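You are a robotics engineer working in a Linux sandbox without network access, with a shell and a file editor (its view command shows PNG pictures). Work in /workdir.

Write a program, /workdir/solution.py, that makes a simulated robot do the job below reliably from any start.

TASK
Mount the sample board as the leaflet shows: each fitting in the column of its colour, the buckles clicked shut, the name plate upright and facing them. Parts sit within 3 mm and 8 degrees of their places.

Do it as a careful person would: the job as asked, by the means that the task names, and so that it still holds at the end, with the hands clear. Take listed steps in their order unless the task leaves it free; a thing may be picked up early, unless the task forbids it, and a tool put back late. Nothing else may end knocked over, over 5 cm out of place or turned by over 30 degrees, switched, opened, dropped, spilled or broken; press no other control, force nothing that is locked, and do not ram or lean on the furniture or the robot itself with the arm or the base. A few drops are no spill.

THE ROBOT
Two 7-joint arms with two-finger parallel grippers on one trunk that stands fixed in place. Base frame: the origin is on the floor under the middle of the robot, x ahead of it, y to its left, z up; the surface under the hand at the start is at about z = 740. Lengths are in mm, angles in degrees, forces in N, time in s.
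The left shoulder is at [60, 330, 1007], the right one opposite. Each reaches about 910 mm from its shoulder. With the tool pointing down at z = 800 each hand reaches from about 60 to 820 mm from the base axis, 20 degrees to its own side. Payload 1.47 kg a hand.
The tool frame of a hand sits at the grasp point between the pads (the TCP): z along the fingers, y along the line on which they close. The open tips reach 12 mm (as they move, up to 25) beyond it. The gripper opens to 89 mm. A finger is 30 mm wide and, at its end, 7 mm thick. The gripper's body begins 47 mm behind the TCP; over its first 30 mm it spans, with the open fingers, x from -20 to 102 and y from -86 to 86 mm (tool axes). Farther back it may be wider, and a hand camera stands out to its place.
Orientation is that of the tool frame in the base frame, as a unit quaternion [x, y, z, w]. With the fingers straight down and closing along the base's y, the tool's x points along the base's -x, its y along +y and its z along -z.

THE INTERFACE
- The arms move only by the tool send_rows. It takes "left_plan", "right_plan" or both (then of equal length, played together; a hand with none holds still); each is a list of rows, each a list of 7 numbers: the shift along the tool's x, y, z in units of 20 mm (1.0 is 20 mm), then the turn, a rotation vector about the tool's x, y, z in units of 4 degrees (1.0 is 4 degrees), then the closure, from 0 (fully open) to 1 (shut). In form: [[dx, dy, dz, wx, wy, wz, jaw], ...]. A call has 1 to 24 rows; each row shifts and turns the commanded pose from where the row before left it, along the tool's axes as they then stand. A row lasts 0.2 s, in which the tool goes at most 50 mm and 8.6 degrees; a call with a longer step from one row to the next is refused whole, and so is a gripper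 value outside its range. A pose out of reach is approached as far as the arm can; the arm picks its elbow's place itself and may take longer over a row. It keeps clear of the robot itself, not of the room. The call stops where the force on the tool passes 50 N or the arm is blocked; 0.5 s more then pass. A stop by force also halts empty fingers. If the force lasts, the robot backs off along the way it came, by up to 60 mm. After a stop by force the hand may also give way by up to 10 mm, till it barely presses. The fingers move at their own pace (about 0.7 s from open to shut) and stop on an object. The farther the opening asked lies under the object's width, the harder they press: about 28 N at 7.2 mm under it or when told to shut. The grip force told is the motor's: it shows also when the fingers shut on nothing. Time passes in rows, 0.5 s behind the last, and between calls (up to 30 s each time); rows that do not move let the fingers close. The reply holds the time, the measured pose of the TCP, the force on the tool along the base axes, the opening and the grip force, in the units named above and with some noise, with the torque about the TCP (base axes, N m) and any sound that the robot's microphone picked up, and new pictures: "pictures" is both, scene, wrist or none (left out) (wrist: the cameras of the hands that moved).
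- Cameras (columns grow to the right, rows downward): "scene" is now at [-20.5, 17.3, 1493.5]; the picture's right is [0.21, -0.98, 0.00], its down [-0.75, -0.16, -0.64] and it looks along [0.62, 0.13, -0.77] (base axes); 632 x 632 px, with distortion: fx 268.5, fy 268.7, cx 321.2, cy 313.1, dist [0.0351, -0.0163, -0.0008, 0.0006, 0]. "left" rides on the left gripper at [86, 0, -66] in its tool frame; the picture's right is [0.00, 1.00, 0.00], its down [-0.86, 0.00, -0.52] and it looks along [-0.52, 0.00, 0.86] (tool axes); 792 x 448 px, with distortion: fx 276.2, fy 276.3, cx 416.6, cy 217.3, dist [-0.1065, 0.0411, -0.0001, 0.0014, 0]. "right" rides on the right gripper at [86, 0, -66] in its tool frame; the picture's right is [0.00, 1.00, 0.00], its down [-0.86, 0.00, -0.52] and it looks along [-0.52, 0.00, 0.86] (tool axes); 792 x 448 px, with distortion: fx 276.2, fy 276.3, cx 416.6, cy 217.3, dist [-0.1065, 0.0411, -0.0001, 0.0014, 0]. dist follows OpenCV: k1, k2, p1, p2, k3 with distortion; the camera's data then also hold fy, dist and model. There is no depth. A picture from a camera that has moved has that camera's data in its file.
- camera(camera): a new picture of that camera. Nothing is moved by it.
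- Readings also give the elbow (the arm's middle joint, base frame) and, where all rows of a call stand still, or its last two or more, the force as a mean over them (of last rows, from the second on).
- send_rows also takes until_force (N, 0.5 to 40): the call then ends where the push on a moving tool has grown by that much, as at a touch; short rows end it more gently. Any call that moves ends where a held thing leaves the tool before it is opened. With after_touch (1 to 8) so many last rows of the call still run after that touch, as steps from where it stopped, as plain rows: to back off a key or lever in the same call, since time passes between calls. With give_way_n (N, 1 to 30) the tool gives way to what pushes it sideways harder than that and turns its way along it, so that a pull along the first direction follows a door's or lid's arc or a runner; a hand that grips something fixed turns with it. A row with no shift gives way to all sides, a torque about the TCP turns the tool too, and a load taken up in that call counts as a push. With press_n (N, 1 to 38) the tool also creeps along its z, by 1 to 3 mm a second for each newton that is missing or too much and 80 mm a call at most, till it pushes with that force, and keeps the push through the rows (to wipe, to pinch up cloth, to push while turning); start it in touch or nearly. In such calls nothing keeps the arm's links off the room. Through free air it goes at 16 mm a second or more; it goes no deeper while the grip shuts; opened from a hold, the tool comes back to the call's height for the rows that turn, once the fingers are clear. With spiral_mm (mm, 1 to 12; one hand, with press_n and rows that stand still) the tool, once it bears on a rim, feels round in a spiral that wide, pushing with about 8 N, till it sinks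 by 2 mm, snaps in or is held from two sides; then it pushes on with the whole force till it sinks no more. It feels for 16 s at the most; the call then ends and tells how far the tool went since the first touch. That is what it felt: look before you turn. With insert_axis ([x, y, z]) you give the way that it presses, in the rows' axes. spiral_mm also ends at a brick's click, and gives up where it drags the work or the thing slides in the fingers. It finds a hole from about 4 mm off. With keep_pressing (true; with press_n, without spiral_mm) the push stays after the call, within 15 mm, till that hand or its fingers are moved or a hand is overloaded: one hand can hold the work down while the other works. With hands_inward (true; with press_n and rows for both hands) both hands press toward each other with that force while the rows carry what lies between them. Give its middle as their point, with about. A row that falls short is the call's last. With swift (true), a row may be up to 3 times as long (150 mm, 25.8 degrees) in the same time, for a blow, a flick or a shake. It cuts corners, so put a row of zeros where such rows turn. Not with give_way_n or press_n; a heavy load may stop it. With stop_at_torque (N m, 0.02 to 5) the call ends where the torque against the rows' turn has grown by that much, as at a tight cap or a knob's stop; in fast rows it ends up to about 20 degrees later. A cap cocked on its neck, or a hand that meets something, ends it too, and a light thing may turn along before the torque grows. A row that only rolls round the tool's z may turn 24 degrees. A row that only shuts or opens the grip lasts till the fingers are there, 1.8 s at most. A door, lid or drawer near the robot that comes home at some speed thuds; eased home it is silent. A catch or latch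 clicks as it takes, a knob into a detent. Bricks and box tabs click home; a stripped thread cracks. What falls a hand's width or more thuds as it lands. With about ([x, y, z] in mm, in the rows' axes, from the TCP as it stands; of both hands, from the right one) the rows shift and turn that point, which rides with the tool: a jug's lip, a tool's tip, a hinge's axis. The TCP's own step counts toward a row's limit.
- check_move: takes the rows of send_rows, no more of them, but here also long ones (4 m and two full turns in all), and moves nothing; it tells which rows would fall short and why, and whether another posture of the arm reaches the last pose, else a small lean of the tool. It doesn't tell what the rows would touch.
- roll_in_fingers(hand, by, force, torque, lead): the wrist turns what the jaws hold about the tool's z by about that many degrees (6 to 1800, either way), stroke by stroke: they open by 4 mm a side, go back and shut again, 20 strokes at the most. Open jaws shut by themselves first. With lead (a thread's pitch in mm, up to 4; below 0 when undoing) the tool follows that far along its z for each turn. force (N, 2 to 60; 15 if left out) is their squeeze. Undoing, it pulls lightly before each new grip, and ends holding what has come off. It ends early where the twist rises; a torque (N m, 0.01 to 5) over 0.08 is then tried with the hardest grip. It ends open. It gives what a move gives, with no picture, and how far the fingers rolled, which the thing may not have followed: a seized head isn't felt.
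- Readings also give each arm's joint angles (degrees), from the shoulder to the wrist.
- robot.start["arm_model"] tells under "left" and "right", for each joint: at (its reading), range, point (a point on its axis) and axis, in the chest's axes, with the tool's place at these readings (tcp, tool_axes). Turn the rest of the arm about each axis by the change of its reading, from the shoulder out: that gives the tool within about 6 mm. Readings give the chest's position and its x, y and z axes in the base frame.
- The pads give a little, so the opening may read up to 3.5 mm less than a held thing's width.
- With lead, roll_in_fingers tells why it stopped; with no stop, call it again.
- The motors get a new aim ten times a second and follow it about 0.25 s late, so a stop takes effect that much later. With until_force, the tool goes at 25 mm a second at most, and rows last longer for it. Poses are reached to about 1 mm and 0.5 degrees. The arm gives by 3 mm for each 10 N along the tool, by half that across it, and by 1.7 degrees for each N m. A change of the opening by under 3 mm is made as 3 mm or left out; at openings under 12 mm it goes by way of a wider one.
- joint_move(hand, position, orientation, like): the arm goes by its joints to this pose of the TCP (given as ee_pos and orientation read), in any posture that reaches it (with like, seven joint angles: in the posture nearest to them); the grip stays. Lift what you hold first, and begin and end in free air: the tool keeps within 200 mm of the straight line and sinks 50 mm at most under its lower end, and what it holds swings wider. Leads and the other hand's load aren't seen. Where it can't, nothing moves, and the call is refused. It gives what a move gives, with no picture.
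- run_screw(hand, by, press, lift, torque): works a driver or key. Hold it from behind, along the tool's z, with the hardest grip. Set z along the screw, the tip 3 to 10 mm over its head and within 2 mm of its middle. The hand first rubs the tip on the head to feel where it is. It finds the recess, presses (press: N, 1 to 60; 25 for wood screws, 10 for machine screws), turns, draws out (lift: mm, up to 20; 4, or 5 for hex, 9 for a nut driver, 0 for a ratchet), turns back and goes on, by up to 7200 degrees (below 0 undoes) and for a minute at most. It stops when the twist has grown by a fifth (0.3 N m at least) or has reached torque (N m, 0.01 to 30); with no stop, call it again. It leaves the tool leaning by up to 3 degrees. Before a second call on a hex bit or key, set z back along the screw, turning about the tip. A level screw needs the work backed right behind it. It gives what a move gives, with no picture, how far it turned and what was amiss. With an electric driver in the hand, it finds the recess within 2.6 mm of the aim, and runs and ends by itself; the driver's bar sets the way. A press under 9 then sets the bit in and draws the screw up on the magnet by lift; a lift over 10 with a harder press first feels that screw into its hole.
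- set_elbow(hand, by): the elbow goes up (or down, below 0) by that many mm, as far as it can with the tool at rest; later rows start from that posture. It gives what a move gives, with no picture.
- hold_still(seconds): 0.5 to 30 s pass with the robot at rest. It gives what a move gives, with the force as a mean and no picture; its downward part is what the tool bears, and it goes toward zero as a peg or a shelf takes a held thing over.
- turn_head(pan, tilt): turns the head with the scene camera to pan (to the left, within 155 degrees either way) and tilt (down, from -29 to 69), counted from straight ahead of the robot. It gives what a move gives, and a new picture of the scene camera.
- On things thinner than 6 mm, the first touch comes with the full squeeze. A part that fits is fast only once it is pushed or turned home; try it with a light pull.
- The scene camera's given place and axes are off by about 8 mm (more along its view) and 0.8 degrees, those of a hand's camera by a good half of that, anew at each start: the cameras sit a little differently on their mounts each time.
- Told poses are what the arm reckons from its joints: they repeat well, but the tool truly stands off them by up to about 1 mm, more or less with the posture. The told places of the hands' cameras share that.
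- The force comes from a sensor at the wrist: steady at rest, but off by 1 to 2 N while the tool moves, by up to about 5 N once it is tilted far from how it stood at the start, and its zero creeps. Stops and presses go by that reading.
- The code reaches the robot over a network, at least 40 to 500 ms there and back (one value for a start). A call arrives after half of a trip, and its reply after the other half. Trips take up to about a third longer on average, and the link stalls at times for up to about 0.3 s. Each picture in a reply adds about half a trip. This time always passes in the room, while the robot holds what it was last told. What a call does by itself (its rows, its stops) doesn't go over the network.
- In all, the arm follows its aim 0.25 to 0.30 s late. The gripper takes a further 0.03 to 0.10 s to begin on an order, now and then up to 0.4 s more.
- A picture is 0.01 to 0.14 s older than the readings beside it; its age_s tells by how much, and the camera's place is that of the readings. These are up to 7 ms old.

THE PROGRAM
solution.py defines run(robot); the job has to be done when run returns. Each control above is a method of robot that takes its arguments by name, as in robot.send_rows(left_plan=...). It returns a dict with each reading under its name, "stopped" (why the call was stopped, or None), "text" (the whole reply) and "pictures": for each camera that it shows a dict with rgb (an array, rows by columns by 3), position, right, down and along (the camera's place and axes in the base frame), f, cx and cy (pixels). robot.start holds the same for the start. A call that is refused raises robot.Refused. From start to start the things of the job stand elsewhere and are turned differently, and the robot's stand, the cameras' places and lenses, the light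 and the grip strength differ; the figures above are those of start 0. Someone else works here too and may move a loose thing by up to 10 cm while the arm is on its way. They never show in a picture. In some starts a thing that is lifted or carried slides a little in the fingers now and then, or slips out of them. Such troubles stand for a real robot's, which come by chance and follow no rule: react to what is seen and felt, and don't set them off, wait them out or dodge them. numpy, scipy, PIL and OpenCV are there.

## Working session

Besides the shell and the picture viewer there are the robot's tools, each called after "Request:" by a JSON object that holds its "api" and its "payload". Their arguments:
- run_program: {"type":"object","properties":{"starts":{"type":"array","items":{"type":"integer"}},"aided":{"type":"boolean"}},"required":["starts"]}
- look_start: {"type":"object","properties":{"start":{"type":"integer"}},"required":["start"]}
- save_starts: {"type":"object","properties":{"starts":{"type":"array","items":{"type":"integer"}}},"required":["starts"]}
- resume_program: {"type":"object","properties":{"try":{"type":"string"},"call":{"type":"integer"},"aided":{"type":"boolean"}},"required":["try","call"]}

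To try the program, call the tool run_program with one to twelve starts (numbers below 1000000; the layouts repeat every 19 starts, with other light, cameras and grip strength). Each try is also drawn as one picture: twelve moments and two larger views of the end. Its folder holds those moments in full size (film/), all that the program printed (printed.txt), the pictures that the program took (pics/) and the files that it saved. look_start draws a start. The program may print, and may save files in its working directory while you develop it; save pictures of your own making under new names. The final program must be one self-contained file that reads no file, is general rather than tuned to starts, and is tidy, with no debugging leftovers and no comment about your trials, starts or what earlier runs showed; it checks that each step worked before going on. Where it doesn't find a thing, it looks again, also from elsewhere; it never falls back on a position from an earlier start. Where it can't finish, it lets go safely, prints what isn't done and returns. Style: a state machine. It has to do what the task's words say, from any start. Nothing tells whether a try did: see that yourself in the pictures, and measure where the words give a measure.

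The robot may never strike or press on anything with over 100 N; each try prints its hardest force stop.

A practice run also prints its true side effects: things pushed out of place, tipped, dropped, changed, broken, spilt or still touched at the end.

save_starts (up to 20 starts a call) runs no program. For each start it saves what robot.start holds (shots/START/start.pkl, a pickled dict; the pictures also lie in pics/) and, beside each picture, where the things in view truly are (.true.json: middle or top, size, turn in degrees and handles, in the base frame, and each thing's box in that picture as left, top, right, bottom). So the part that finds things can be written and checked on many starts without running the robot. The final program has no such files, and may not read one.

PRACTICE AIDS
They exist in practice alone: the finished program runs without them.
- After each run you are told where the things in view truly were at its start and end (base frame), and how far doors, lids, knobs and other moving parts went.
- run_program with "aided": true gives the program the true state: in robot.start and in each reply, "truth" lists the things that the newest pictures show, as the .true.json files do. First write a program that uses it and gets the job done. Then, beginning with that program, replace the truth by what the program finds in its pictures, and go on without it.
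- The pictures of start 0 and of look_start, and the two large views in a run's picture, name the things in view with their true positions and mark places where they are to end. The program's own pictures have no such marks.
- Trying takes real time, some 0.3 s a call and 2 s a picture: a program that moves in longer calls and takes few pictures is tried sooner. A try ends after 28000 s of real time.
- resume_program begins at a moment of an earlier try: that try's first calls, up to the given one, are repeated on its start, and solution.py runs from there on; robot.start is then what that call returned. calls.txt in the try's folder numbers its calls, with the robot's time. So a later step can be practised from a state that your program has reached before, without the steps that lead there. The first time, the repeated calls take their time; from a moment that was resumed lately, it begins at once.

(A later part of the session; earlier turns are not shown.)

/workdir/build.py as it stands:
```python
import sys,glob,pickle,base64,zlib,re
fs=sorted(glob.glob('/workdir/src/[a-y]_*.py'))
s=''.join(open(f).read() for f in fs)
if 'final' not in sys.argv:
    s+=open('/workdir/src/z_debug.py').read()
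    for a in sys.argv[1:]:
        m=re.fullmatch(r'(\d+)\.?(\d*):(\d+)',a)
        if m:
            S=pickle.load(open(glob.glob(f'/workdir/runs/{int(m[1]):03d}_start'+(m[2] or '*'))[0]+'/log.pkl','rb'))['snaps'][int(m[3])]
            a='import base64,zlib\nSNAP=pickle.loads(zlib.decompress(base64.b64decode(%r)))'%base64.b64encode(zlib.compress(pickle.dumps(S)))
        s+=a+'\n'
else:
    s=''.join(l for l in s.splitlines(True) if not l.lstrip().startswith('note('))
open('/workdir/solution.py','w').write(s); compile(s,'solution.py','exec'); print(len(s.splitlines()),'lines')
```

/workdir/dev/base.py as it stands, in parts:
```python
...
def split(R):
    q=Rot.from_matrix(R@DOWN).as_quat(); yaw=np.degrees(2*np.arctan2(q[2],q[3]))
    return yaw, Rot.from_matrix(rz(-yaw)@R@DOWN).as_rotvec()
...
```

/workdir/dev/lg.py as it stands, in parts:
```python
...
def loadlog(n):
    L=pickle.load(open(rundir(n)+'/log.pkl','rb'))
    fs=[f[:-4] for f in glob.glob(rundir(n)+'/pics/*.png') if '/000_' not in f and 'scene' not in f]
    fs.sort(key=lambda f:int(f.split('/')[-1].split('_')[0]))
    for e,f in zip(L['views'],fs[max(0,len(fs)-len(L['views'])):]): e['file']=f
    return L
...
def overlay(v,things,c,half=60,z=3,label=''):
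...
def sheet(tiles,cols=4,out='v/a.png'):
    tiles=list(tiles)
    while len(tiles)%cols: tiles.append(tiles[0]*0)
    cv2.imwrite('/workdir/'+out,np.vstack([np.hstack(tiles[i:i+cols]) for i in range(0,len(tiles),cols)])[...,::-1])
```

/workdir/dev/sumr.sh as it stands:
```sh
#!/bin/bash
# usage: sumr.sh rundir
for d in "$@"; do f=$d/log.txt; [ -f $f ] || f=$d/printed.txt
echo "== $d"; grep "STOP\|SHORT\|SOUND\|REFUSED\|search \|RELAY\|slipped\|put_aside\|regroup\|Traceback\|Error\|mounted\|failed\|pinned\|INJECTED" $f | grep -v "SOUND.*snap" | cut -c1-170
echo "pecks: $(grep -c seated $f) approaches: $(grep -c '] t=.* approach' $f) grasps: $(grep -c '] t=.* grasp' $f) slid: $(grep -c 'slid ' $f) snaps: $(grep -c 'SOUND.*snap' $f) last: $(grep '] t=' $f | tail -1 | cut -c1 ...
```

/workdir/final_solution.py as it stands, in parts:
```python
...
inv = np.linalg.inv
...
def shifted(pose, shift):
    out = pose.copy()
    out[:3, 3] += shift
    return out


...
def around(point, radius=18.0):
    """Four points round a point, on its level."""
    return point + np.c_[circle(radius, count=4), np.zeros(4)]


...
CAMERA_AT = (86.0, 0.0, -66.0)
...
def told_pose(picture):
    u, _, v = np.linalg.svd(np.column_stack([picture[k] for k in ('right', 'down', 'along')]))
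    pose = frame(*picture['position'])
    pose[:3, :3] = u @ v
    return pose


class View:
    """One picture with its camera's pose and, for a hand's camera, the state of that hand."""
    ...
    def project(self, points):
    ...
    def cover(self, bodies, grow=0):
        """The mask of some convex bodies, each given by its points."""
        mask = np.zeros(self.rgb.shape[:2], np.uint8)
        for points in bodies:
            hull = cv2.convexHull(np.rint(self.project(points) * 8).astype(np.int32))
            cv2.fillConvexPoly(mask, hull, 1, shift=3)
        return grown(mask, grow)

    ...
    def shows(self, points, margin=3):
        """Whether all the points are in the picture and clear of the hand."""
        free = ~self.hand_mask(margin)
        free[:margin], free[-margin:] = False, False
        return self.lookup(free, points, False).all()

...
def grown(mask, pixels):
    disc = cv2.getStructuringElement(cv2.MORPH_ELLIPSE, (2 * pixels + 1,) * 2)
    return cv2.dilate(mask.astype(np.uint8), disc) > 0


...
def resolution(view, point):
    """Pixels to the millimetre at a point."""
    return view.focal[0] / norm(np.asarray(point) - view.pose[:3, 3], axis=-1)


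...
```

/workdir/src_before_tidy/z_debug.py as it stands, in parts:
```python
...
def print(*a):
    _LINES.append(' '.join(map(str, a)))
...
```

View /workdir/runs/039_start171015/film.png

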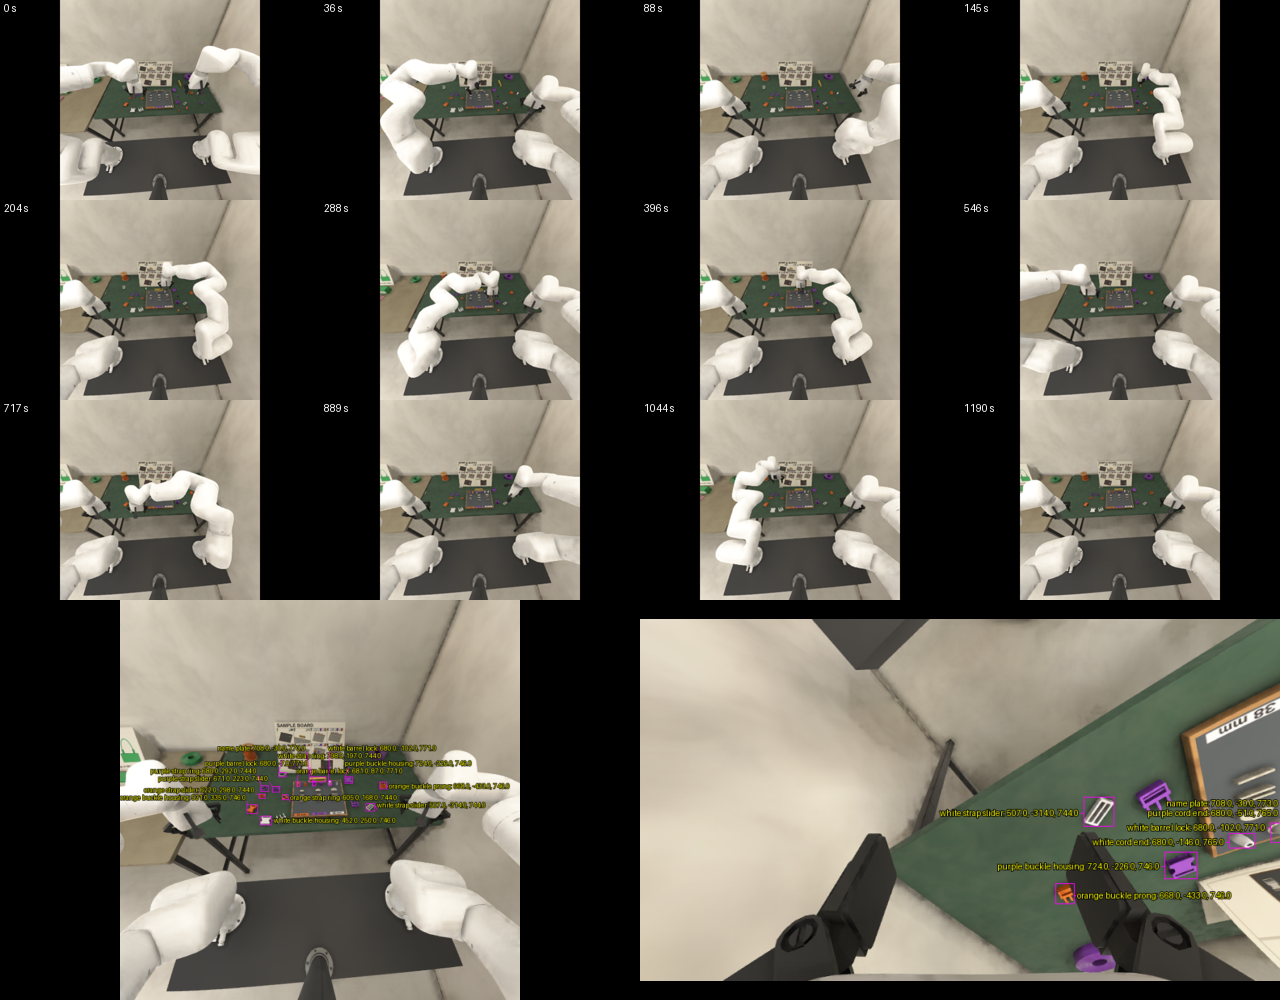

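```bash
cd /workdir && python build.py && ls runs/039_start171015/pics/*.png | wc -l
```

```text
2534 lines
174
```

Request:
{"api": "run_program", "payload": {"starts": [171015]}}

```text
start 171015: the program ran to its end; ended at 1234 s after 680 calls; force stops 0; side effects: none; picture: runs/040_start171015/film.png
truly, at the start (base frame, mm): orange buckle housing middle [531.0, 335.0, 746.0], turned -114.0 degrees; orange strap slider middle [622.0, 298.0, 744.0], turned -85.0 degrees; orange strap ring middle [605.0, 168.0, 744.0], turned 47.0 degrees; orange barrel lock middle [439.0, -315.0, 755.0], turned -165.0 degrees; orange cord end middle [423.0, -225.0, 749.0], turned -85.0 degrees; purple buckle housing middle [724.0, -226.0, 746.0], turned -90.0 degrees; purple strap slider middle [671.0, 223.0, 744.0], turned 118.0 degrees; purple strap ring middle [680.0, 292.0, 744.0], turned 127.0 degrees; purple barrel lock middle [493.0, -495.0, 755.0], turned 170.0 degrees; purple cord end middle [616.0, -254.0, 749.0], turned -163.0 degrees; white buckle housing middle [452.0, 250.0, 746.0], turned -93.0 degrees; white strap slider middle [507.0, -314.0, 744.0], turned -54.0 degrees; white strap ring middle [814.0, 416.0, 744.0], turned -160.0 degrees; white barrel lock middle [636.0, -497.0, 755.0], turned -113.0 degrees; white cord end middle [769.0, 130.0, 749.0], turned -127.0 degrees; name plate middle [832.0, -318.0, 756.0], turned -174.0 degrees
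truly, at the end (base frame, mm): orange buckle housing middle [543.0, 65.0, 762.0], turned -91.0 degrees; orange strap slider middle [594.0, 65.0, 760.0], turned -90.0 degrees; orange strap ring middle [635.0, 66.0, 760.0], turned -89.0 degrees; orange barrel lock middle [681.0, 87.0, 771.0], turned 90.0 degrees; purple buckle housing middle [543.0, -29.0, 762.0], turned -90.0 degrees; purple strap slider middle [595.0, -30.0, 760.0], turned 90.0 degrees; purple strap ring middle [635.0, -30.0, 760.0], turned -90.0 degrees; purple barrel lock middle [680.0, -8.0, 771.0], turned -90.0 degrees; purple cord end middle [680.0, -51.0, 765.0], turned -147.0 degrees; white buckle housing middle [544.0, -124.0, 762.0], turned -90.0 degrees; white strap slider middle [594.0, -124.0, 760.0], turned 90.0 degrees; white strap ring middle [636.0, -124.0, 760.0], turned -90.0 degrees; white barrel lock middle [680.0, -102.0, 771.0], turned 88.0 degrees; white cord end middle [680.0, -146.0, 765.0], turned -42.0 degrees; name plate middle [708.0, -30.0, 773.0], turned -90.0 degrees; orange buckle prong middle [521.0, 65.0, 762.0], turned -91.0 degrees
unmounted: [] snaps 3
```

```bash
cd /workdir && bash dev/sumr.sh runs/040_start171015 | cut -c1-140; grep "leaflet" runs/040_start171015/log.txt | cut -c1-200; cat > /tmp/t.py <<'E'
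exec(open('/workdir/dev/lg.py').read())
L=loadlog('40'); S=L['snaps'][min(L['snaps'])]
d='/workdir/runs/039_start171015'
fs=[f[:-4] for f in glob.glob(d+'/pics/*.png') if 'scene' not in f]
fs.sort(key=lambda f:int(f.split('/')[-1].split('_')[0]))
mount=np.eye(4); mount[:3,:3]=np.array([[0,1,0],[-.857,0,-.515],[-.515,0,.857]]).T; mount[:3,3]=CAMERA_AT
tiles=[]; ring=np.array([798,197,744.])
for f in fs[60:]:
    p=json.load(open(f+'.json')); p['rgb']=cv2.imread(f+'.png')[...,::-1]
    h=S['hands'][f.endswith('right')]
    tool=shifted(told_pose(p)@inv(mount),h['offset']); v=View(p,tool@h['camera'],tool)
    if resolution(v,ring)>0.7 and v.shows(around(ring,10)):
        m=v.cover([S['tall'].astype(float)])
        v.rgb[grown(m,1)&~m]=(255,0,0)
        tiles.append(overlay(v,[],v.project(ring),70,2,f.split('/')[-1]+' %.2f'%resolution(v,ring)))
print(len(tiles)); sheet(tiles[:15],5)
E
python /tmp/t.py
```

```text
== runs/040_start171015
    STOP 140 send_rows stopped in row 1 (right hand): the held thing left the tool; the commanded pose is now the measured one
    STOP 141 send_rows stopped in row 1 (right hand): the held thing left the tool; the commanded pose is now the measured one
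The purple barrel lock slipped out of the fingers.
    pinned purple barrel lock [661.83 -22.31 764.  ] 0.91 396.712 [670.64 -14.46 770.35 118.87  46.78 -95.63]
[141-149] t=273 cpu=2.9 search purple barrel lock right J=[26, 54, -2, 54, 2, 72, 104]
    plan RELAY [523.62 -34.98 757.92] cost 6.989 gripyaw 225 pitch 55 open 27.945 facing 0.0 [670.64 -14.46 770.35 118.87  46.78 -95.63]
    REFUSED 2 [ 646.61  -33.39  845.   -137.88  -47.76  -71.77] [542.96 -34.75 845.   171.44   0.87 -54.07] [ 25.13  58.31   0.    49.13  14
    pinned purple barrel lock [521.93 -34.78 764.  ] 0.885 441.816 [528.3  -35.48 754.67  -1.43  -1.29   8.16]
[162-170] t=317 cpu=3.6 search purple barrel lock right J=[32, 26, -1, 100, 0, 54, 31]
    STOP 178 joint_move stopped (right hand): the held thing left the tool; the commanded pose is now the measured one
The purple barrel lock slipped out of the fingers.
    pinned purple barrel lock [682.71   0.58 764.  ] 0.786 359.737 [672.65  -4.13 763.26   0.58  -0.83  -8.4 ]
    pinned purple barrel lock [658.58  -7.75 764.  ] 0.785 359.69 [672.31  -4.42 763.29  -0.07  -0.18  -8.58]
    pinned purple barrel lock [682.6    0.11 764.  ] 0.789 368.315 [672.31  -4.24 763.08  -0.22   0.09  -7.51]
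    pinned purple barrel lock [659.84  -7.63 764.  ] 0.79 367.585 [672.27  -4.24 763.07  -0.23   0.08  -6.87]
[178-237] t=475 cpu=12.8 search purple barrel lock right J=[-12, 63, -1, 38, 1, 80, 88]
    pinned purple barrel lock [682.56   0.11 764.  ] 0.787 356.29 [672.31  -4.22 763.34   0.18  -0.56  -6.76]
[237-243] t=492 cpu=3.1 search purple barrel lock right J=[26, 52, -1, 56, 1, 71, 105]
    plan RELAY [520.15  -4.96 756.08] cost 0.001 gripyaw 180 pitch 0 open 27.941 facing 0.0 [672.31  -4.22 763.34   0.18  -0.56  -6.76]
    pinned purple barrel lock [514.53  -5.05 764.  ] 0.891 445.505 [521.11  -5.62 755.06  -0.8   -1.49 -10.38]
[254-262] t=529 cpu=3.0 search purple barrel lock right J=[34, 29, 0, 96, 0, 56, 34]
    plan RELAY [580. -80. 756.] cost 8.631 gripyaw 0 pitch 0 open 28.0 facing 1.053 [ 440.1  -314.95  740.      0.      0.    103.41]
    plan RELAY [580.  25. 756.] cost 24.146 gripyaw 0 pitch -10 open 27.7 facing 0.0 [767.91 130.37 740.     0.     0.     0.  ]
    plan RELAY [ 505. -140.  756.] cost 8.576 gripyaw 0 pitch 0 open 27.7 facing 0.0 [ 423.3  -225.14  740.      0.      0.      0.  ]
    plan RELAY [565.  25. 756.] cost 27.886 gripyaw 90 pitch -10 open 41.33 facing 0.0 [813.14 415.9  740.     0.     0.   -69.32]
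pecks: 18 approaches: 28 grasps: 28 slid: 3 snaps: 3 last: [679-680] t=1234 cpu=0.0 finish orange b
    board [587.47 -29.5  756.     0.     0.     0.33] leaflet [809.33   5.21 740.     0.     0.    -2.67] clutter 865
36
```

View /workdir/v/a.png

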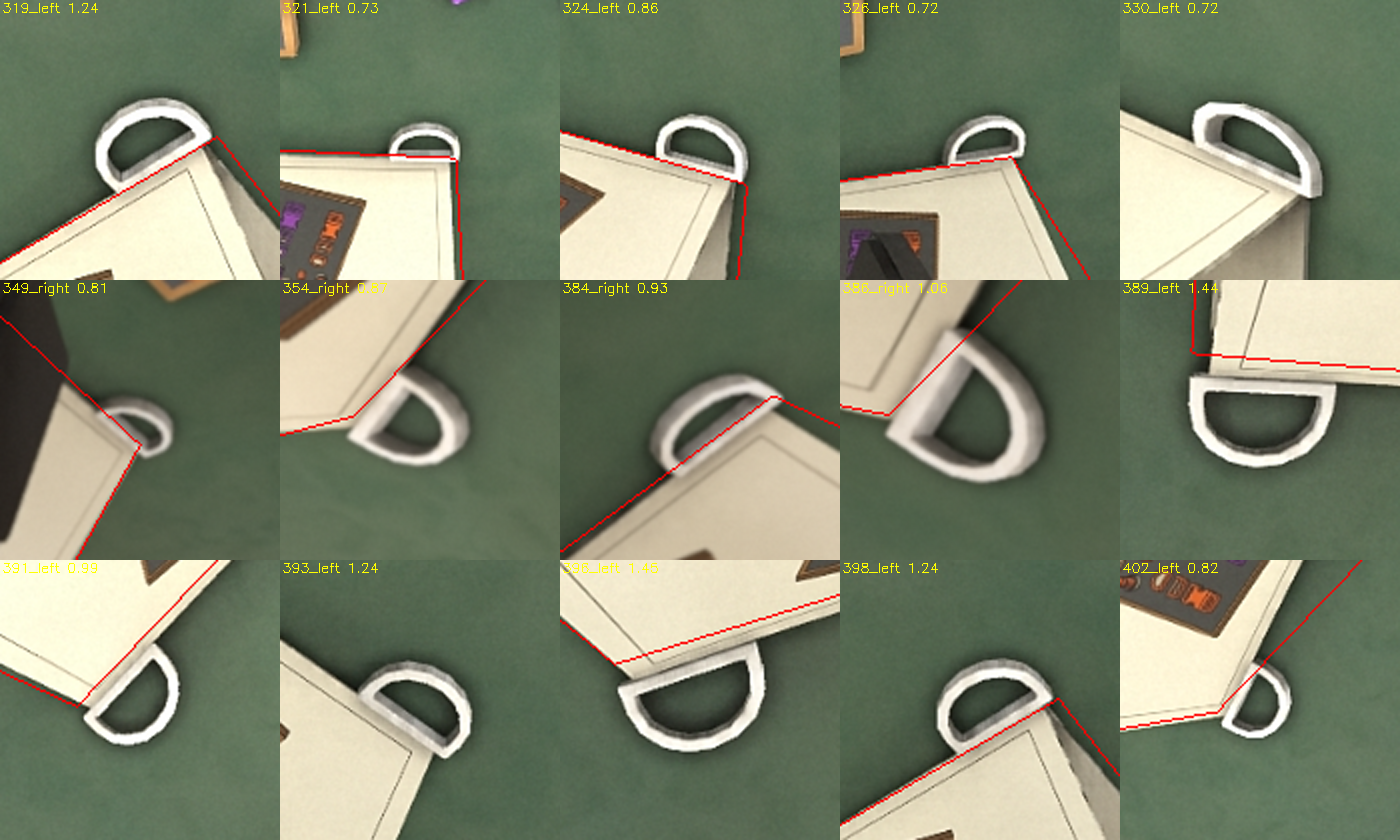

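```bash
cd /workdir && cp final_solution.py solution.py && md5sum solution.py final_solution.py && wc -l src/*.py && cat /tmp/t.py
```

```text
c6552c48b52ff14b056409fb844fdd39  solution.py
c6552c48b52ff14b056409fb844fdd39  final_solution.py
   330 src/a_shapes.py
   240 src/b_vision.py
   281 src/c_find.py
   239 src/d_hand.py
   533 src/e_world.py
   321 src/f_plan.py
   514 src/g_job.py
    76 src/z_debug.py
  2534 total
exec(open('/workdir/dev/lg.py').read())
L=loadlog('40'); S=L['snaps'][min(L['snaps'])]
d='/workdir/runs/039_start171015'
fs=[f[:-4] for f in glob.glob(d+'/pics/*.png') if 'scene' not in f]
fs.sort(key=lambda f:int(f.split('/')[-1].split('_')[0]))
mount=np.eye(4); mount[:3,:3]=np.array([[0,1,0],[-.857,0,-.515],[-.515,0,.857]]).T; mount[:3,3]=CAMERA_AT
tiles=[]; ring=np.array([798,197,744.])
for f in fs[60:]:
    p=json.load(open(f+'.json')); p['rgb']=cv2.imread(f+'.png')[...,::-1]
    h=S['hands'][f.endswith('right')]
    tool=shifted(told_pose(p)@inv(mount),h['offset']); v=View(p,tool@h['camera'],tool)
    if resolution(v,ring)>0.7 and v.shows(around(ring,10)):
        m=v.cover([S['tall'].astype(float)])
        v.rgb[grown(m,1)&~m]=(255,0,0)
        tiles.append(overlay(v,[],v.project(ring),70,2,f.split('/')[-1]+' %.2f'%resolution(v,ring)))
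print(len(tiles)); sheet(tiles[:15],5)
```

```bash
cd /workdir && cat src/e_world.py
```

```text
# ---------------------------------------------------------------- what is known of the table

LEAFLET_HALF_WIDTH, LEAFLET_HEIGHT, LEAFLET_LEAN = 215.0, 270.0, 0.52
ROUND = ('barrel lock', 'cord end')
SOCKETED = ('name plate', 'barrel lock')
LOOKS_LOWER = {'barrel lock': 1.0, 'cord end': 0.2, 'name plate': 0.3}  # for their rounded edges
BARELY_KNOWN = 0.2  # of the way that a part faces
CELL = 5.0
CELLS = np.dstack(np.meshgrid(np.arange(100, 1150, CELL), np.arange(-950, 950, CELL), [TABLE_Z],
                              indexing='ij')).reshape(210, 380, 3)


class Grip:
    """A way to hold a part: the tool's pose in the part's frame."""

    def __init__(self, yaw, pitch, centre, width, tip_height, cost, rolls, doubt=2.0):
        turn = frame(yaw=yaw, pitch=pitch) @ DOWN
        low_side = np.sign(-turn[2, 0])
        tip = tip_depth(width - 1)
        over_centre = turn[:3, :3] @ (low_side * min(15, abs(pitch) / 2), 0, tip)
        lowest = turn[:3, :3] @ (low_side * 15, 0, tip)
        self.pose = shifted(turn, (centre[0] - over_centre[0], centre[1] - over_centre[1],
                                   tip_height - lowest[2]))
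        self.width, self.pitch, self.cost = width, pitch, cost
        self.rolls, self.doubt = rolls, doubt
        self.key = (round(yaw / 15) % 24, pitch)
        self.tips = np.array([(x, y * width / 2, tip) for x in (-15, 15) for y in (-1, 1)])

    def fits(self, opening):
        """Whether the fingers hold the part at this opening."""
        return -2.5 - self.doubt < opening - self.width < self.doubt

    def settled(self, held):
        """A part's pose in the tool frame once the pads have centred and squared it."""
        planned = inv(self.pose)
        if not self.rolls:
            turn = to_twist(inv(held) @ planned)[5]
            held = held @ frame(yaw=turn)
        return shifted(held, (0, planned[1, 3] - held[1, 3], 0))


def grips_for(kind, shape):
    depth, width, _ = shape.high - shape.low
    along, across = (90, 270), (0, 180)
    every = range(0, 360, 15)
    ways = {'name plate': [(along, (0, y), depth, 14, abs(y) / 5) for y in (0, -20, 20)],
            'barrel lock': [((yaw,), (0, 0), 16, 10, 3 * abs(np.sin(np.radians(yaw)))) for yaw in every],
            'cord end': [(every, (0, 0), 15.7, 1.8, 0)],
            'strap ring': [(across, (-4, 0), width, 1.5, 0), (along, (0, 0), depth, 1.5, 1)],
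            'strap slider': [(across, (0, 0), width, 1.5, 1), (along, (0, 0), depth, 1.5, 0)],
            'buckle housing': [(across, (-3, 0), width, 2, 0), (along, (0, 0), depth, 2, 2)],
            'buckle prong': [(across, (-25.5, 0), width - 2, 2, 0)]}[kind]
    grips = [Grip(yaw, pitch, centre, size, tip, cost + 1.5 * abs(pitch), kind in ROUND)
             for yaws, centre, size, tip, cost in ways for yaw in yaws
             for pitch in (0, -10, 10, -20, 20, -32, 32, -45, 45)]
    return [grip for grip in grips if apply(grip.pose, BODY_CORNERS)[:, 2].min() > 8]


def tumbles_for(kind):
    """The ways in which a part that has fallen may lie, roughly."""
    if kind in ROUND:
        return [frame(pitch=180), frame()] + [frame(yaw=yaw, pitch=pitch) for pitch in (45, 90, 135)
                                              for yaw in range(0, 360, 20)]
    yaws = range(0, 180, 10) if kind == 'name plate' else range(0, 360, 15)
    return [frame(yaw=yaw, pitch=pitch, roll=roll) for yaw in yaws
            for pitch, roll in ((0, 0), (90, 0), (-90, 0), (0, 90))]


def surface_points(outline, heights, spacing=4.0):
    """Points on and within the convex hull of an outline, at each of the heights."""
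    hull = cv2.convexHull(np.float32(outline))
    corners = hull[:, 0].astype(float)
    points = [row[:2] for row in edge_samples(corners, 0, 1, 0, spacing)] + list(corners)
    (x0, y0), (x1, y1) = corners.min(0), corners.max(0)
    points += [(x, y) for x in np.arange(x0 + 3, x1, 6) for y in np.arange(y0 + 3, y1, 6)
               if cv2.pointPolygonTest(hull, (float(x), float(y)), False) > 0]
    return np.array([(*point, z) for point in points for z in heights])


class Part:
    def __init__(self, kind, colour):
        self.kind, self.colour = kind, colour
        self.name = kind if kind == 'name plate' else f'{colour} {kind}'
        self.shape = SHAPES[kind](COLUMNS[colour][0])
        self.place = place_on_board(kind, colour)
        self.grips = grips_for(kind, self.shape)
        self.cloud = surface_points(self.shape.points[:, :2], (self.shape.high[2], 1))
        self.turns = {'cord end': range(0, 360, 15), 'barrel lock': (0, 180),
                      'strap slider': (0, 180)}.get(kind, (0,))
        self.yaws = {'cord end': (0,), 'barrel lock': range(0, 180, 30), 'name plate': range(0, 180, 10),
                     'strap slider': range(0, 180, 12)}.get(kind, range(0, 360, 12))
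        self.pose = self.last_seen = None
        self.trust = self.facing = self.top = 0.0
        self.mounted = self.clicked = False
        self.misses = 0  # close looks that didn't find it; in harsh light a poorer match has to do

    def locate(self, pose, trust):
        self.pose, self.trust = pose, trust
        self.last_seen, self.top = self.middle, self.outline[:, 2].max()

    def lose(self):
        self.pose, self.trust, self.facing = None, 0.0, 0.0

    @property
    def front_known(self):
        return self.facing >= BARELY_KNOWN or self.kind not in SOCKETED

    @property
    def middle(self):
        return apply(self.pose, self.shape.middle)

    @property
    def outline(self):
        return apply(self.pose, self.shape.points)


def colour_share(view, part, pose):
    """How much of the part's top shows in its colour, or None if it is not all in view.
    Where glare hides much of the top, the walls count too."""
    points = apply(pose, part.shape.points)
    if not view.shows(points):
        return None
    box = box_around(view, points, 2)
    top, wall = np.moveaxis(paint(view, part.shape, pose, box, 1)[..., :2] > 0.5, 2, 0)
    coloured, glare = (crop(view.classes[name], box) for name in (part.colour, 'glare'))
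    telling = coloured | ~glare
    if (top & telling).sum() < 0.7 * top.sum():
        top = (top | wall) & telling
    return coloured[top].mean() if top.any() else None


def ripple(view, pose, side, z):
    """How unevenly bright a band along one face of the plate is."""
    y, z = np.meshgrid(np.arange(-44, 44.1, 0.5), z + np.arange(-3, 3.1, 0.5))
    pixels = view.project(apply(pose, np.dstack([np.full_like(y, 5 * side), y, z])))
    light = cv2.remap(view.rgb[..., :2].sum(2), pixels.astype(np.float32), None, cv2.INTER_LINEAR)
    light = gaussian_filter1d(light.mean(0) + 1, 1.5)
    return 1.5 * np.median(np.abs(light / gaussian_filter1d(light, 8) - 1))


def read_plate(view, pose):
    """The plate's pose with its lettering high up at -x, and whether the view shows enough for that."""
    side = np.sign(apply(inv(pose), view.pose[:3, 3])[0])
    face = apply(pose, [(5 * side, y, z) for y, z in rectangle(-44, 44, 8, 24)])
    area = abs(cv2.contourArea(np.float32(view.project(face))))
    if area < 700 or not view.shows(face):
        return pose, 0.0
    high, low = (ripple(view, pose, side, z) for z in (LETTERING_Z, PLATE_HEIGHT - LETTERING_Z))
    note('ripple', high, low, area)
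    if 0.025 < max(high, low) < 0.06:
        return pose, 0.0
    if low > max(0.06, 2 * high):
        pose = pose @ frame(z=PLATE_HEIGHT, roll=180)
    return (pose @ frame(yaw=180) if (max(high, low) > 0.04) == (side > 0) else pose), 1.0


def read_lock(view, pose):
    """The lock's pose with its cross hole along x, and how plainly the view shows that."""
    sight = view.pose[:3, 3] - apply(pose, (0, 0, LOCK_HOLE_Z))
    toward = np.degrees(np.arctan2(sight[1], sight[0]))
    upright = frame(*pose[:3, 3], toward)
    angles = np.arange(-66, 66.1, 1.5)
    a, z = np.meshgrid(np.radians(angles), LOCK_HOLE_Z + np.array([-6, -5, -1, 0, 1, 4, 4.5]))
    skin = apply(upright, np.dstack([8 * np.cos(a), 8 * np.sin(a), z]))
    slant = norm(sight[:2]) / norm(sight)
    plain = slant * resolution(view, pose[:3, 3])
    if slant < 0.35 or plain < 0.4:
        return pose, 0.0
    light = cv2.remap(view.rgb.max(2), view.project(skin).astype(np.float32), None, cv2.INTER_LINEAR)
    dark = gaussian_filter1d(1 - light[2:5].mean(0) / (light[[0, 1, 5, 6]].mean(0) + 1), 4)
    peak = np.argmax(dark)
    if dark[peak] < 0.15:
        return frame(*pose[:3, 3], toward + 90), 0.05 * plain
    weight = np.maximum(dark - dark[peak] / 2, 0) * (np.abs(angles - angles[peak]) < 35)
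    aside = np.average(angles, weights=weight)
    return frame(*pose[:3, 3], toward + aside), min(plain, 0.6) * (1.0 if abs(aside) < 40 else 0.3)


class World:
    """The board, the parts and whatever else stands on the table."""

    def __init__(self):
        self.board = None
        self.parts = [Part('name plate', 'orange')]
        self.parts += [Part(kind, colour) for kind in list(SHAPES)[1:] for colour in COLUMNS]
        self.held = None
        self.mat = np.zeros(CELLS.shape[:2], bool)
        self.seen = np.zeros(CELLS.shape[:2], bool)
        self.sharp = np.zeros(CELLS.shape[:2], bool)
        self.leaflet = None
        self.tall = self.clutter = np.zeros((0, 3))
        self.board_points = np.vstack(
            [surface_points(outline, (height,)) for outline, _, height in holder_outlines()]
            + [surface_points(BOARD_OUTLINE, (0,))])

    @property
    def tall_things(self):
        return np.vstack([self.tall, self.clutter])

    def on_board(self, point, margin=0.0):
        return np.all(np.abs(apply(inv(self.board), point)[..., :2]) < BOARD_HALF + margin, -1)

    def level(self, point):
        return TABLE_Z + BOARD_THICKNESS * self.on_board(point)

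    def target(self, part):
        return self.board @ part.place

    def housing_of(self, plug):
        return next(p for p in self.parts if (p.kind, p.colour) == ('buckle housing', plug.colour))

    def askew(self, part):
        """Whether a part lies other than upright on the table or the board."""
        return part.pose[2, 2] < 0.99 or abs(part.pose[2, 3] - self.level(part.middle)) > 2.5

    def misplacement(self, part):
        """How far (mm, degrees) a part is from its place."""
        if part.pose is None or self.askew(part):
            return np.inf, np.inf
        miss = inv(self.target(part)) @ part.pose
        turn = min(abs(wrap(heading(miss) - turn)) for turn in part.turns)
        return norm(miss[:3, 3]), turn * (part.kind != 'cord end')

    def in_place(self, part, slack=1.0):
        shift, turn = self.misplacement(part)
        return shift < 2.5 * slack and turn < 4.0 * slack

    def carry_height(self, hanging=35.0):
        """How high the TCP has to be to pass over all parts, with so much hanging under it."""
        top = max(part.top for part in self.parts if part is not self.held)
        return max(CARRY_Z, max(top, TABLE_Z + BOARD_THICKNESS + PLATE_HEIGHT) + hanging + 15)

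    def cover_of_parts(self, view, parts, grow):
        return view.cover([p.outline for p in parts if p.pose is not None], grow)

    def scenery(self, without=None):
        """The board and the parts whose poses are known, but for one, as (shape, pose, colour)."""
        known = [p for p in self.parts if p.pose is not None and p is not without]
        return ([(shape, self.board, colour) for shape, colour in BOARD_PIECES]
                + [(p.shape, p.pose, p.colour) for p in sorted(known, key=lambda p: p.middle[2])])

    def backdrop(self, part, pose):
        """The known things (shape, pose) round a part in this pose."""
        middle, reach = apply(pose, part.shape.middle), norm(part.shape.high - part.shape.middle) + 25

        def near(shape, at):
            local = apply(inv(at), middle)
            return norm(local - np.clip(local, shape.low, shape.high)) < reach

        return [(shape, at) for shape, at, _ in self.scenery(part) if near(shape, at)]

    def markings(self, view):
        """The mask of all on the board that is not its plain field."""
        return (grown(drawn(view, self.scenery()[:len(BOARD_PIECES)], COLUMNS), 3)
                | self.cover_of_parts(view, [p for p in self.parts if p.mounted], 4))

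    def map_table(self, view):
        free = ~view.hand_mask(8)
        shown = view.lookup(free, CELLS, False) & (resolution(view, CELLS) > 0.3)
        shown &= (CELLS - view.pose[:3, 3]) @ view.pose[:3, 2] > 0.5 * norm(CELLS - view.pose[:3, 3], axis=-1)
        self.mat |= shown & view.lookup(opened(view.classes['mat'], 3), CELLS, False)
        self.seen |= shown
        self.sharp |= shown & (resolution(view, CELLS) > 0.75)

    def table_top(self):
        """The mask of the table's cells."""
        _, labels, stats, _ = cv2.connectedComponentsWithStats(opened(self.mat, 5).astype(np.uint8))
        top = np.zeros(self.mat.shape, np.uint8)
        if len(stats) > 1:
            biggest = (labels == 1 + np.argmax(stats[1:, 4])).astype(np.uint8)
            cv2.fillConvexPoly(top, cv2.convexHull(cv2.findNonZero(biggest)), 1)
        return top > 0

    def find_leaflet(self):
        """Finds the leaflet's lower edge: a straight end of the mat, with mat on both sides."""
        state = np.where(self.mat, -1.0, 1.0) * self.seen * ~self.on_board(CELLS, 3)
        half = int(LEAFLET_HALF_WIDTH / CELL)
        kernel = np.zeros((9, 2 * half + 13), np.float32)
        kernel[:4, 6:-6], kernel[5:, 6:-6] = -1, 1
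        kernel[5:, :5] = kernel[5:, -5:] = -4
        best = (0.0, None)
        for yaw in np.arange(-40, 40.1, 1.0):
            x, y = np.meshgrid(np.arange(100, 450, CELL), np.arange(-600, 600, CELL), indexing='ij')
            axes = self.board @ frame(yaw=yaw)
            spots = apply(axes, np.dstack([x, y, 0 * x]))
            cells = ((spots[..., 1::-1] - CELLS[0, 0, 1::-1]) / CELL).astype(np.float32)
            fit = cv2.filter2D(cv2.remap(state.astype(np.float32), cells, None, cv2.INTER_LINEAR), -1,
                               kernel / np.abs(kernel).sum(), borderType=cv2.BORDER_CONSTANT)
            index = np.unravel_index(np.argmax(fit), fit.shape)
            if fit[index] > best[0]:
                best = (fit[index], frame(*spots[index][:2], TABLE_Z, heading(axes)))
        if best[0] > 0.5:
            self.leaflet = best[1]
            y, z = np.meshgrid(np.linspace(-1, 1, 55) * LEAFLET_HALF_WIDTH,
                               np.arange(0, LEAFLET_HEIGHT + 1, 9))
            front = np.c_[z.ravel() * LEAFLET_LEAN, y.ravel(), z.ravel()]
            ends = front[np.abs(front[:, 1]) == LEAFLET_HALF_WIDTH]
            back = ends * (-1, 1, 1) + (2 * LEAFLET_HEIGHT * LEAFLET_LEAN, 0, 0)
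            self.tall = apply(self.leaflet, np.vstack([front, back]))
        return best[0]

    def find_clutter(self):
        """Marks what else stands on the table, and the walls that may stand around it."""
        top = self.table_top()
        odd = ~grown(~top, 2) & self.seen & ~self.mat & ~self.on_board(CELLS, 15)
        for part in self.parts:
            if part.pose is not None:
                odd &= norm(CELLS[..., :2] - part.middle[:2], axis=-1) > norm(part.shape.high[:2]) + 10
        if self.leaflet is not None:
            local = apply(inv(self.leaflet), CELLS)
            odd &= (local[..., 0] < -10) | (np.abs(local[..., 1]) > LEAFLET_HALF_WIDTH + 60)
        odd = opened(odd, 7)
        sides = CELLS[..., 0] > CELLS[top][:, 0].min() + 50
        outside, inside = grown(top, 9) & ~grown(top, 8), grown(~top, 6) & ~grown(~top, 5)
        self.clutter = np.vstack([CELLS[odd | outside & sides][::3] + (0, 0, 100)]
                                 + [CELLS[inside & sides][::3] + (0, 0, z) for z in (250, 350)])

    def obstacles(self, without):
        """Points on the board and on the parts, but for one."""
        return np.vstack([apply(self.board, self.board_points)]
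                         + [apply(p.pose, p.cloud) for p in self.parts
                            if p.pose is not None and p is not without])

    def refine(self, view, part, pose, rounds=4):
        """Fits an upright part that lies about at pose; returns the pose and the fit's score."""
        freedoms = ON_A_LEVEL[:2] if part.kind in ROUND else ON_A_LEVEL
        sag, shape = LOOKS_LOWER.get(part.kind, 0.6), part.shape
        if part.kind in SOCKETED and norm((pose - self.target(part))[:3, 3]) < 4:
            shape = shape.above(HOLDER_HEIGHT[part.kind] + sag)
        backdrop = self.backdrop(part, pose)
        pose, score = fit_shape([view], shape, raised(pose, -sag), freedoms, backdrop, rounds)
        return raised(pose, sag), score

    def sight_board(self, view, hidden):
        """The board's pose as this view has it, or None. Follows the board if it has slid."""
        hidden = hidden | view.hand_mask(6) | self.cover_of_parts(view, self.parts, 4)
        tight, loose = ((6, 4, 2.5, 1.5), (1.0, 0.15)), ((10, 7, 4, 2.5, 1.5), (3.0, 0.4))
        fits = [fit_board(view, self.board, hidden, *limits) for limits in (tight, loose)]
        if max(share for _, share in fits) < 0.55:
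            yaws = heading(self.board) + np.arange(-20, 21, 2)
            rough, _ = spot_board(view, self.board[2, 3], self.board[:2, 3], 110, yaws, 0.7)
            fits.append(fit_board(view, rough, hidden, *loose))
        board, share = max(fits, key=lambda fit: fit[1])
        note('board', difference(board, self.board), share)
        if share < 0.4:
            return None
        level = frame(*board[:2, 3], self.board[2, 3], heading(board))
        slid = difference(level, self.board)
        if norm(slid[:2]) > 1.8 or abs(slid[5]) > 0.4:
            for part in self.parts:
                if part.pose is not None and self.on_board(part.middle):
                    part.locate(level @ inv(self.board) @ part.pose, part.trust)
            self.board = level
        return board

    def lined_up(self, view):
        """The view, with its camera moved so that the board shows where it is known to be."""
        board = self.sight_board(view, False)
        if board is not None:
            view.pose = self.board @ inv(board) @ view.pose
        return view

    def record(self, view, part, pose, trust):
        """Notes where a part lies, and which way it faces as far as that shows."""
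        before = pose if part.pose is None else part.pose
        turned = abs(wrap(2 * (heading(pose) - heading(before)))) > 10 and part.kind == 'name plate'
        if turned or part.pose is None or norm(before[:3, 3] - pose[:3, 3]) > 4:
            part.facing = 0.0
        if part.kind == 'name plate':
            read, plain = read_plate(view, pose)
            pose = read if plain else turned_like(pose, before)
            part.facing = max(part.facing, plain)
        elif part.kind == 'barrel lock':
            read, plain = read_lock(view, pose)
            turn = wrap(heading(turned_like(read, before)) - heading(before))
            if abs(turn) < 15:
                part.facing = np.hypot(part.facing, plain)
                weight = plain ** 2 / (part.facing ** 2 + 1e-9)
            else:
                weight, part.facing = plain >= part.facing, max(part.facing, plain)
            pose = frame(*pose[:3, 3], heading(before) + weight * turn)
        part.locate(pose, trust)

    def track(self, view, part):
        """Looks for a part where it was; true if it is there."""
        pose, score = self.refine(view, part, part.pose, 6)
        share = colour_share(view, part, pose)
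        note('track', part.name, difference(pose, part.pose), score, share)
        wanted = max(0.5, 0.85 - 0.1 * part.misses)
        if self.on_board(pose[:3, 3]):
            wanted = 0.5 if part.colour == 'white' else 0.3
        if score < wanted or (share or 0) < 0.5 or norm(difference(pose, part.pose)[:3]) > 6:
            return False
        self.record(view, part, pose, resolution(view, pose[:3, 3]))
        return True

    def revisit(self, view, part):
        """Takes in a view that is aimed at one part."""
        if view.shows(part.outline):
            if not self.track(view, part):
                part.misses += 1
                part.lose()
            self.observe(view, None if part.pose is None else part)

    def sits(self, views, part):
        """Takes a part to be on its holder if two of the views show it there."""
        part.locate(self.target(part), 0.0)
        views = [view for view in views if view.shows(part.outline)]
        if sum(self.track(view, part) and self.misplacement(part)[0] < 2 for view in views) < 2:
            part.lose()
        return part.pose is not None

    def strays(self, view, part):
        """The places at which a view shows a part's colour though nothing known is there."""
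        known = grown(drawn(view, self.scenery(part), [part.colour]), 3) | view.hand_mask(6)
        known |= view.cover([self.tall] * (self.leaflet is not None))
        mask = opened(view.classes[part.colour] & ~known, 3)
        count, labels = cv2.connectedComponents(grown(mask, 4).astype(np.uint8))
        table, spots = self.table_top(), []
        for index in range(1, count):
            pixels = np.argwhere(mask & (labels == index))[:, ::-1]
            spot = view.at_height(pixels.mean(0), TABLE_Z + 8)[0]
            spot = view.at_height(pixels.mean(0), self.level(spot) + 8)[0]
            cell = np.clip(np.rint((spot - CELLS[0, 0])[:2] / CELL), 0, np.array(table.shape) - 1).astype(int)
            sharpness = resolution(view, spot)
            if table[tuple(cell)] and sharpness > 0.55 and 20 < len(pixels) / sharpness ** 2 < 6000:
                spots.append(spot)
        return spots

    def pin_down(self, views, part, spot):
        """The score and the pose of the part's best fit, in any posture, to what is near spot."""
        weights = [evidence(view, part.colour, self.scenery(part)) for view in views]
        guesses = guess_poses(views, weights, part.shape, tumbles_for(part.kind), spot, self.level(spot))
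        fits, tried = [], []
        for _, pose in guesses:
            points = apply(pose, part.shape.points)
            gaps = (norm(points[:, None] - other, axis=-1).min(1).mean() for other in tried)
            if len(fits) < 4 and all(gap > 1 for gap in gaps):
                tried.append(points)
                pose, score = fit_shape(views, part.shape, pose, np.eye(6), self.backdrop(part, pose), 7)
                backing = support(views, weights, part.shape, pose)
                fits.append((score * (backing > 20), backing, pose))
        most = max(backing for _, backing, _ in fits)
        score, _, pose = max(fits, key=lambda fit: fit[0] + 0.1 * fit[1] / (abs(most) + 1))
        note('pinned', part.name, spot, score, most, pose)
        return score, pose

    def accept(self, views, part, pose):
        """Notes a pose that was fitted in any posture."""
        part.lose()
        if pose[2, 2] < 0 and part.kind not in ROUND:
            pose = pose @ frame(z=part.shape.high[2], roll=180)
        middle = apply(pose, part.shape.middle)
        level = self.level(middle)
        if pose[2, 2] > np.cos(np.radians(15 if part.kind in ROUND else 4)) and abs(pose[2, 3] - level) < 2.5:
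            pose = frame(*middle[:2], level, heading(pose)) @ frame(*-part.shape.middle[:2])
        part.locate(pose, 2.0)
        for view in views:
            if not self.askew(part):
                self.record(view, part, part.pose, 2.0)
            elif part.kind == 'name plate':
                part.locate(read_plate(view, part.pose)[0], 2.0)
        for view in views:
            self.observe(view, part)

    def observe(self, view, sure=None):
        """Brings the loose parts' poses up to date from a view, but for the one that is sure."""
        fixed = [p for p in self.parts if p.pose is not None and (p is sure or self.askew(p))]
        loose = [p for p in self.parts if not p.mounted and p is not self.held and p not in fixed]
        for part in loose:
            if part.pose is not None and resolution(view, part.middle) > 0.6:
                share = colour_share(view, part, part.pose)
                if share is not None and share < 0.1 and not self.hidden(view, part):
                    part.lose()
        ignore = self.markings(view) | self.cover_of_parts(view, fixed, 3)
        for blob in find_blobs(view, ignore):
            spot = view.at_height(blob.centre, TABLE_Z + 12)[0]
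            parts = [p for p in loose if p.colour == blob.colour]
            if parts and resolution(view, spot) > 0.55:
                self.explain(blob, parts, spot)

    def hidden(self, view, part):
        """Whether the leaflet or the plate may stand between the camera and a part."""
        bodies = [self.tall] if len(self.tall) else []
        bodies += [p.outline for p in self.parts[:1] if p.pose is not None and p is not part]
        return view.lookup(view.cover(bodies, 2), [part.middle], False)[0]

    def explain(self, blob, parts, spot):
        view = blob.view
        sharpness = resolution(view, spot)
        here = [p for p in parts if p.pose is not None
                and norm(view.project(p.middle) - blob.centre) < 10 * sharpness]
        for part in here:
            if part.trust > 0.9 * sharpness and blob.match(part.shape, part.pose, 2)[0] > 0.93:
                return self.record(view, part, part.pose, part.trust)
        trials = identify(blob, [(p.shape, np.eye(4), p.yaws) for p in parts], self.level(spot))
        scores = []
        for i in np.argsort([-score for score, _ in trials])[:2]:
            score, pose = trials[i]
            if score > 0.7 and score > max(trial[0] for trial in trials) - 0.06:
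                pose, _ = self.refine(view, parts[i], pose, 3)
                scores.append((blob.match(parts[i].shape, pose, 1)[0], parts[i], pose))
        scores.sort(key=lambda entry: -entry[0])
        if not scores or scores[0][0] < 0.88:
            return None
        score, part, pose = scores[0]
        lead = score - scores[1][0] if len(scores) > 1 else 0.06
        trust = sharpness * np.clip(lead / 0.03, 0.3, 1) * np.clip((score - 0.86) / 0.08, 0.3, 1)
        if trust > max([p.trust for p in here if p is not part] + [0.8 * part.trust]):
            for other in here:
                if other is not part:
                    other.lose()
            self.record(view, part, pose, trust)
        return None


def clearance(tool, opening, points, load=None):
    """The least distance from the gripper and its load (points in the tool frame) to those
    points that are higher than its tips."""
    points = points[norm(points[:, :2] - tool[:2, 3], axis=1) < 330]
    tips = apply(tool, [(x, 0, tip_depth(opening)) for x in (-15, 15)])[:, 2].min()
    local = apply(inv(tool), points[points[:, 2] > tips - 0.5])
    local = local[(np.abs(local[:, 0] - 25) < 120) & (np.abs(local[:, 1]) < 120)]
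    if not len(local):
        return 30.0
    boxes = finger_boxes(opening) + BODY_BOXES
    if load is not None:
        boxes.append(np.c_[load.min(0), load.max(0)].ravel())
    boxes = np.array(boxes)[:, None]
    gaps = np.maximum(np.maximum(boxes[..., ::2] - local, local - boxes[..., 1::2]), 0)
    return min(30.0, np.sqrt((gaps ** 2).sum(-1).min()))
```

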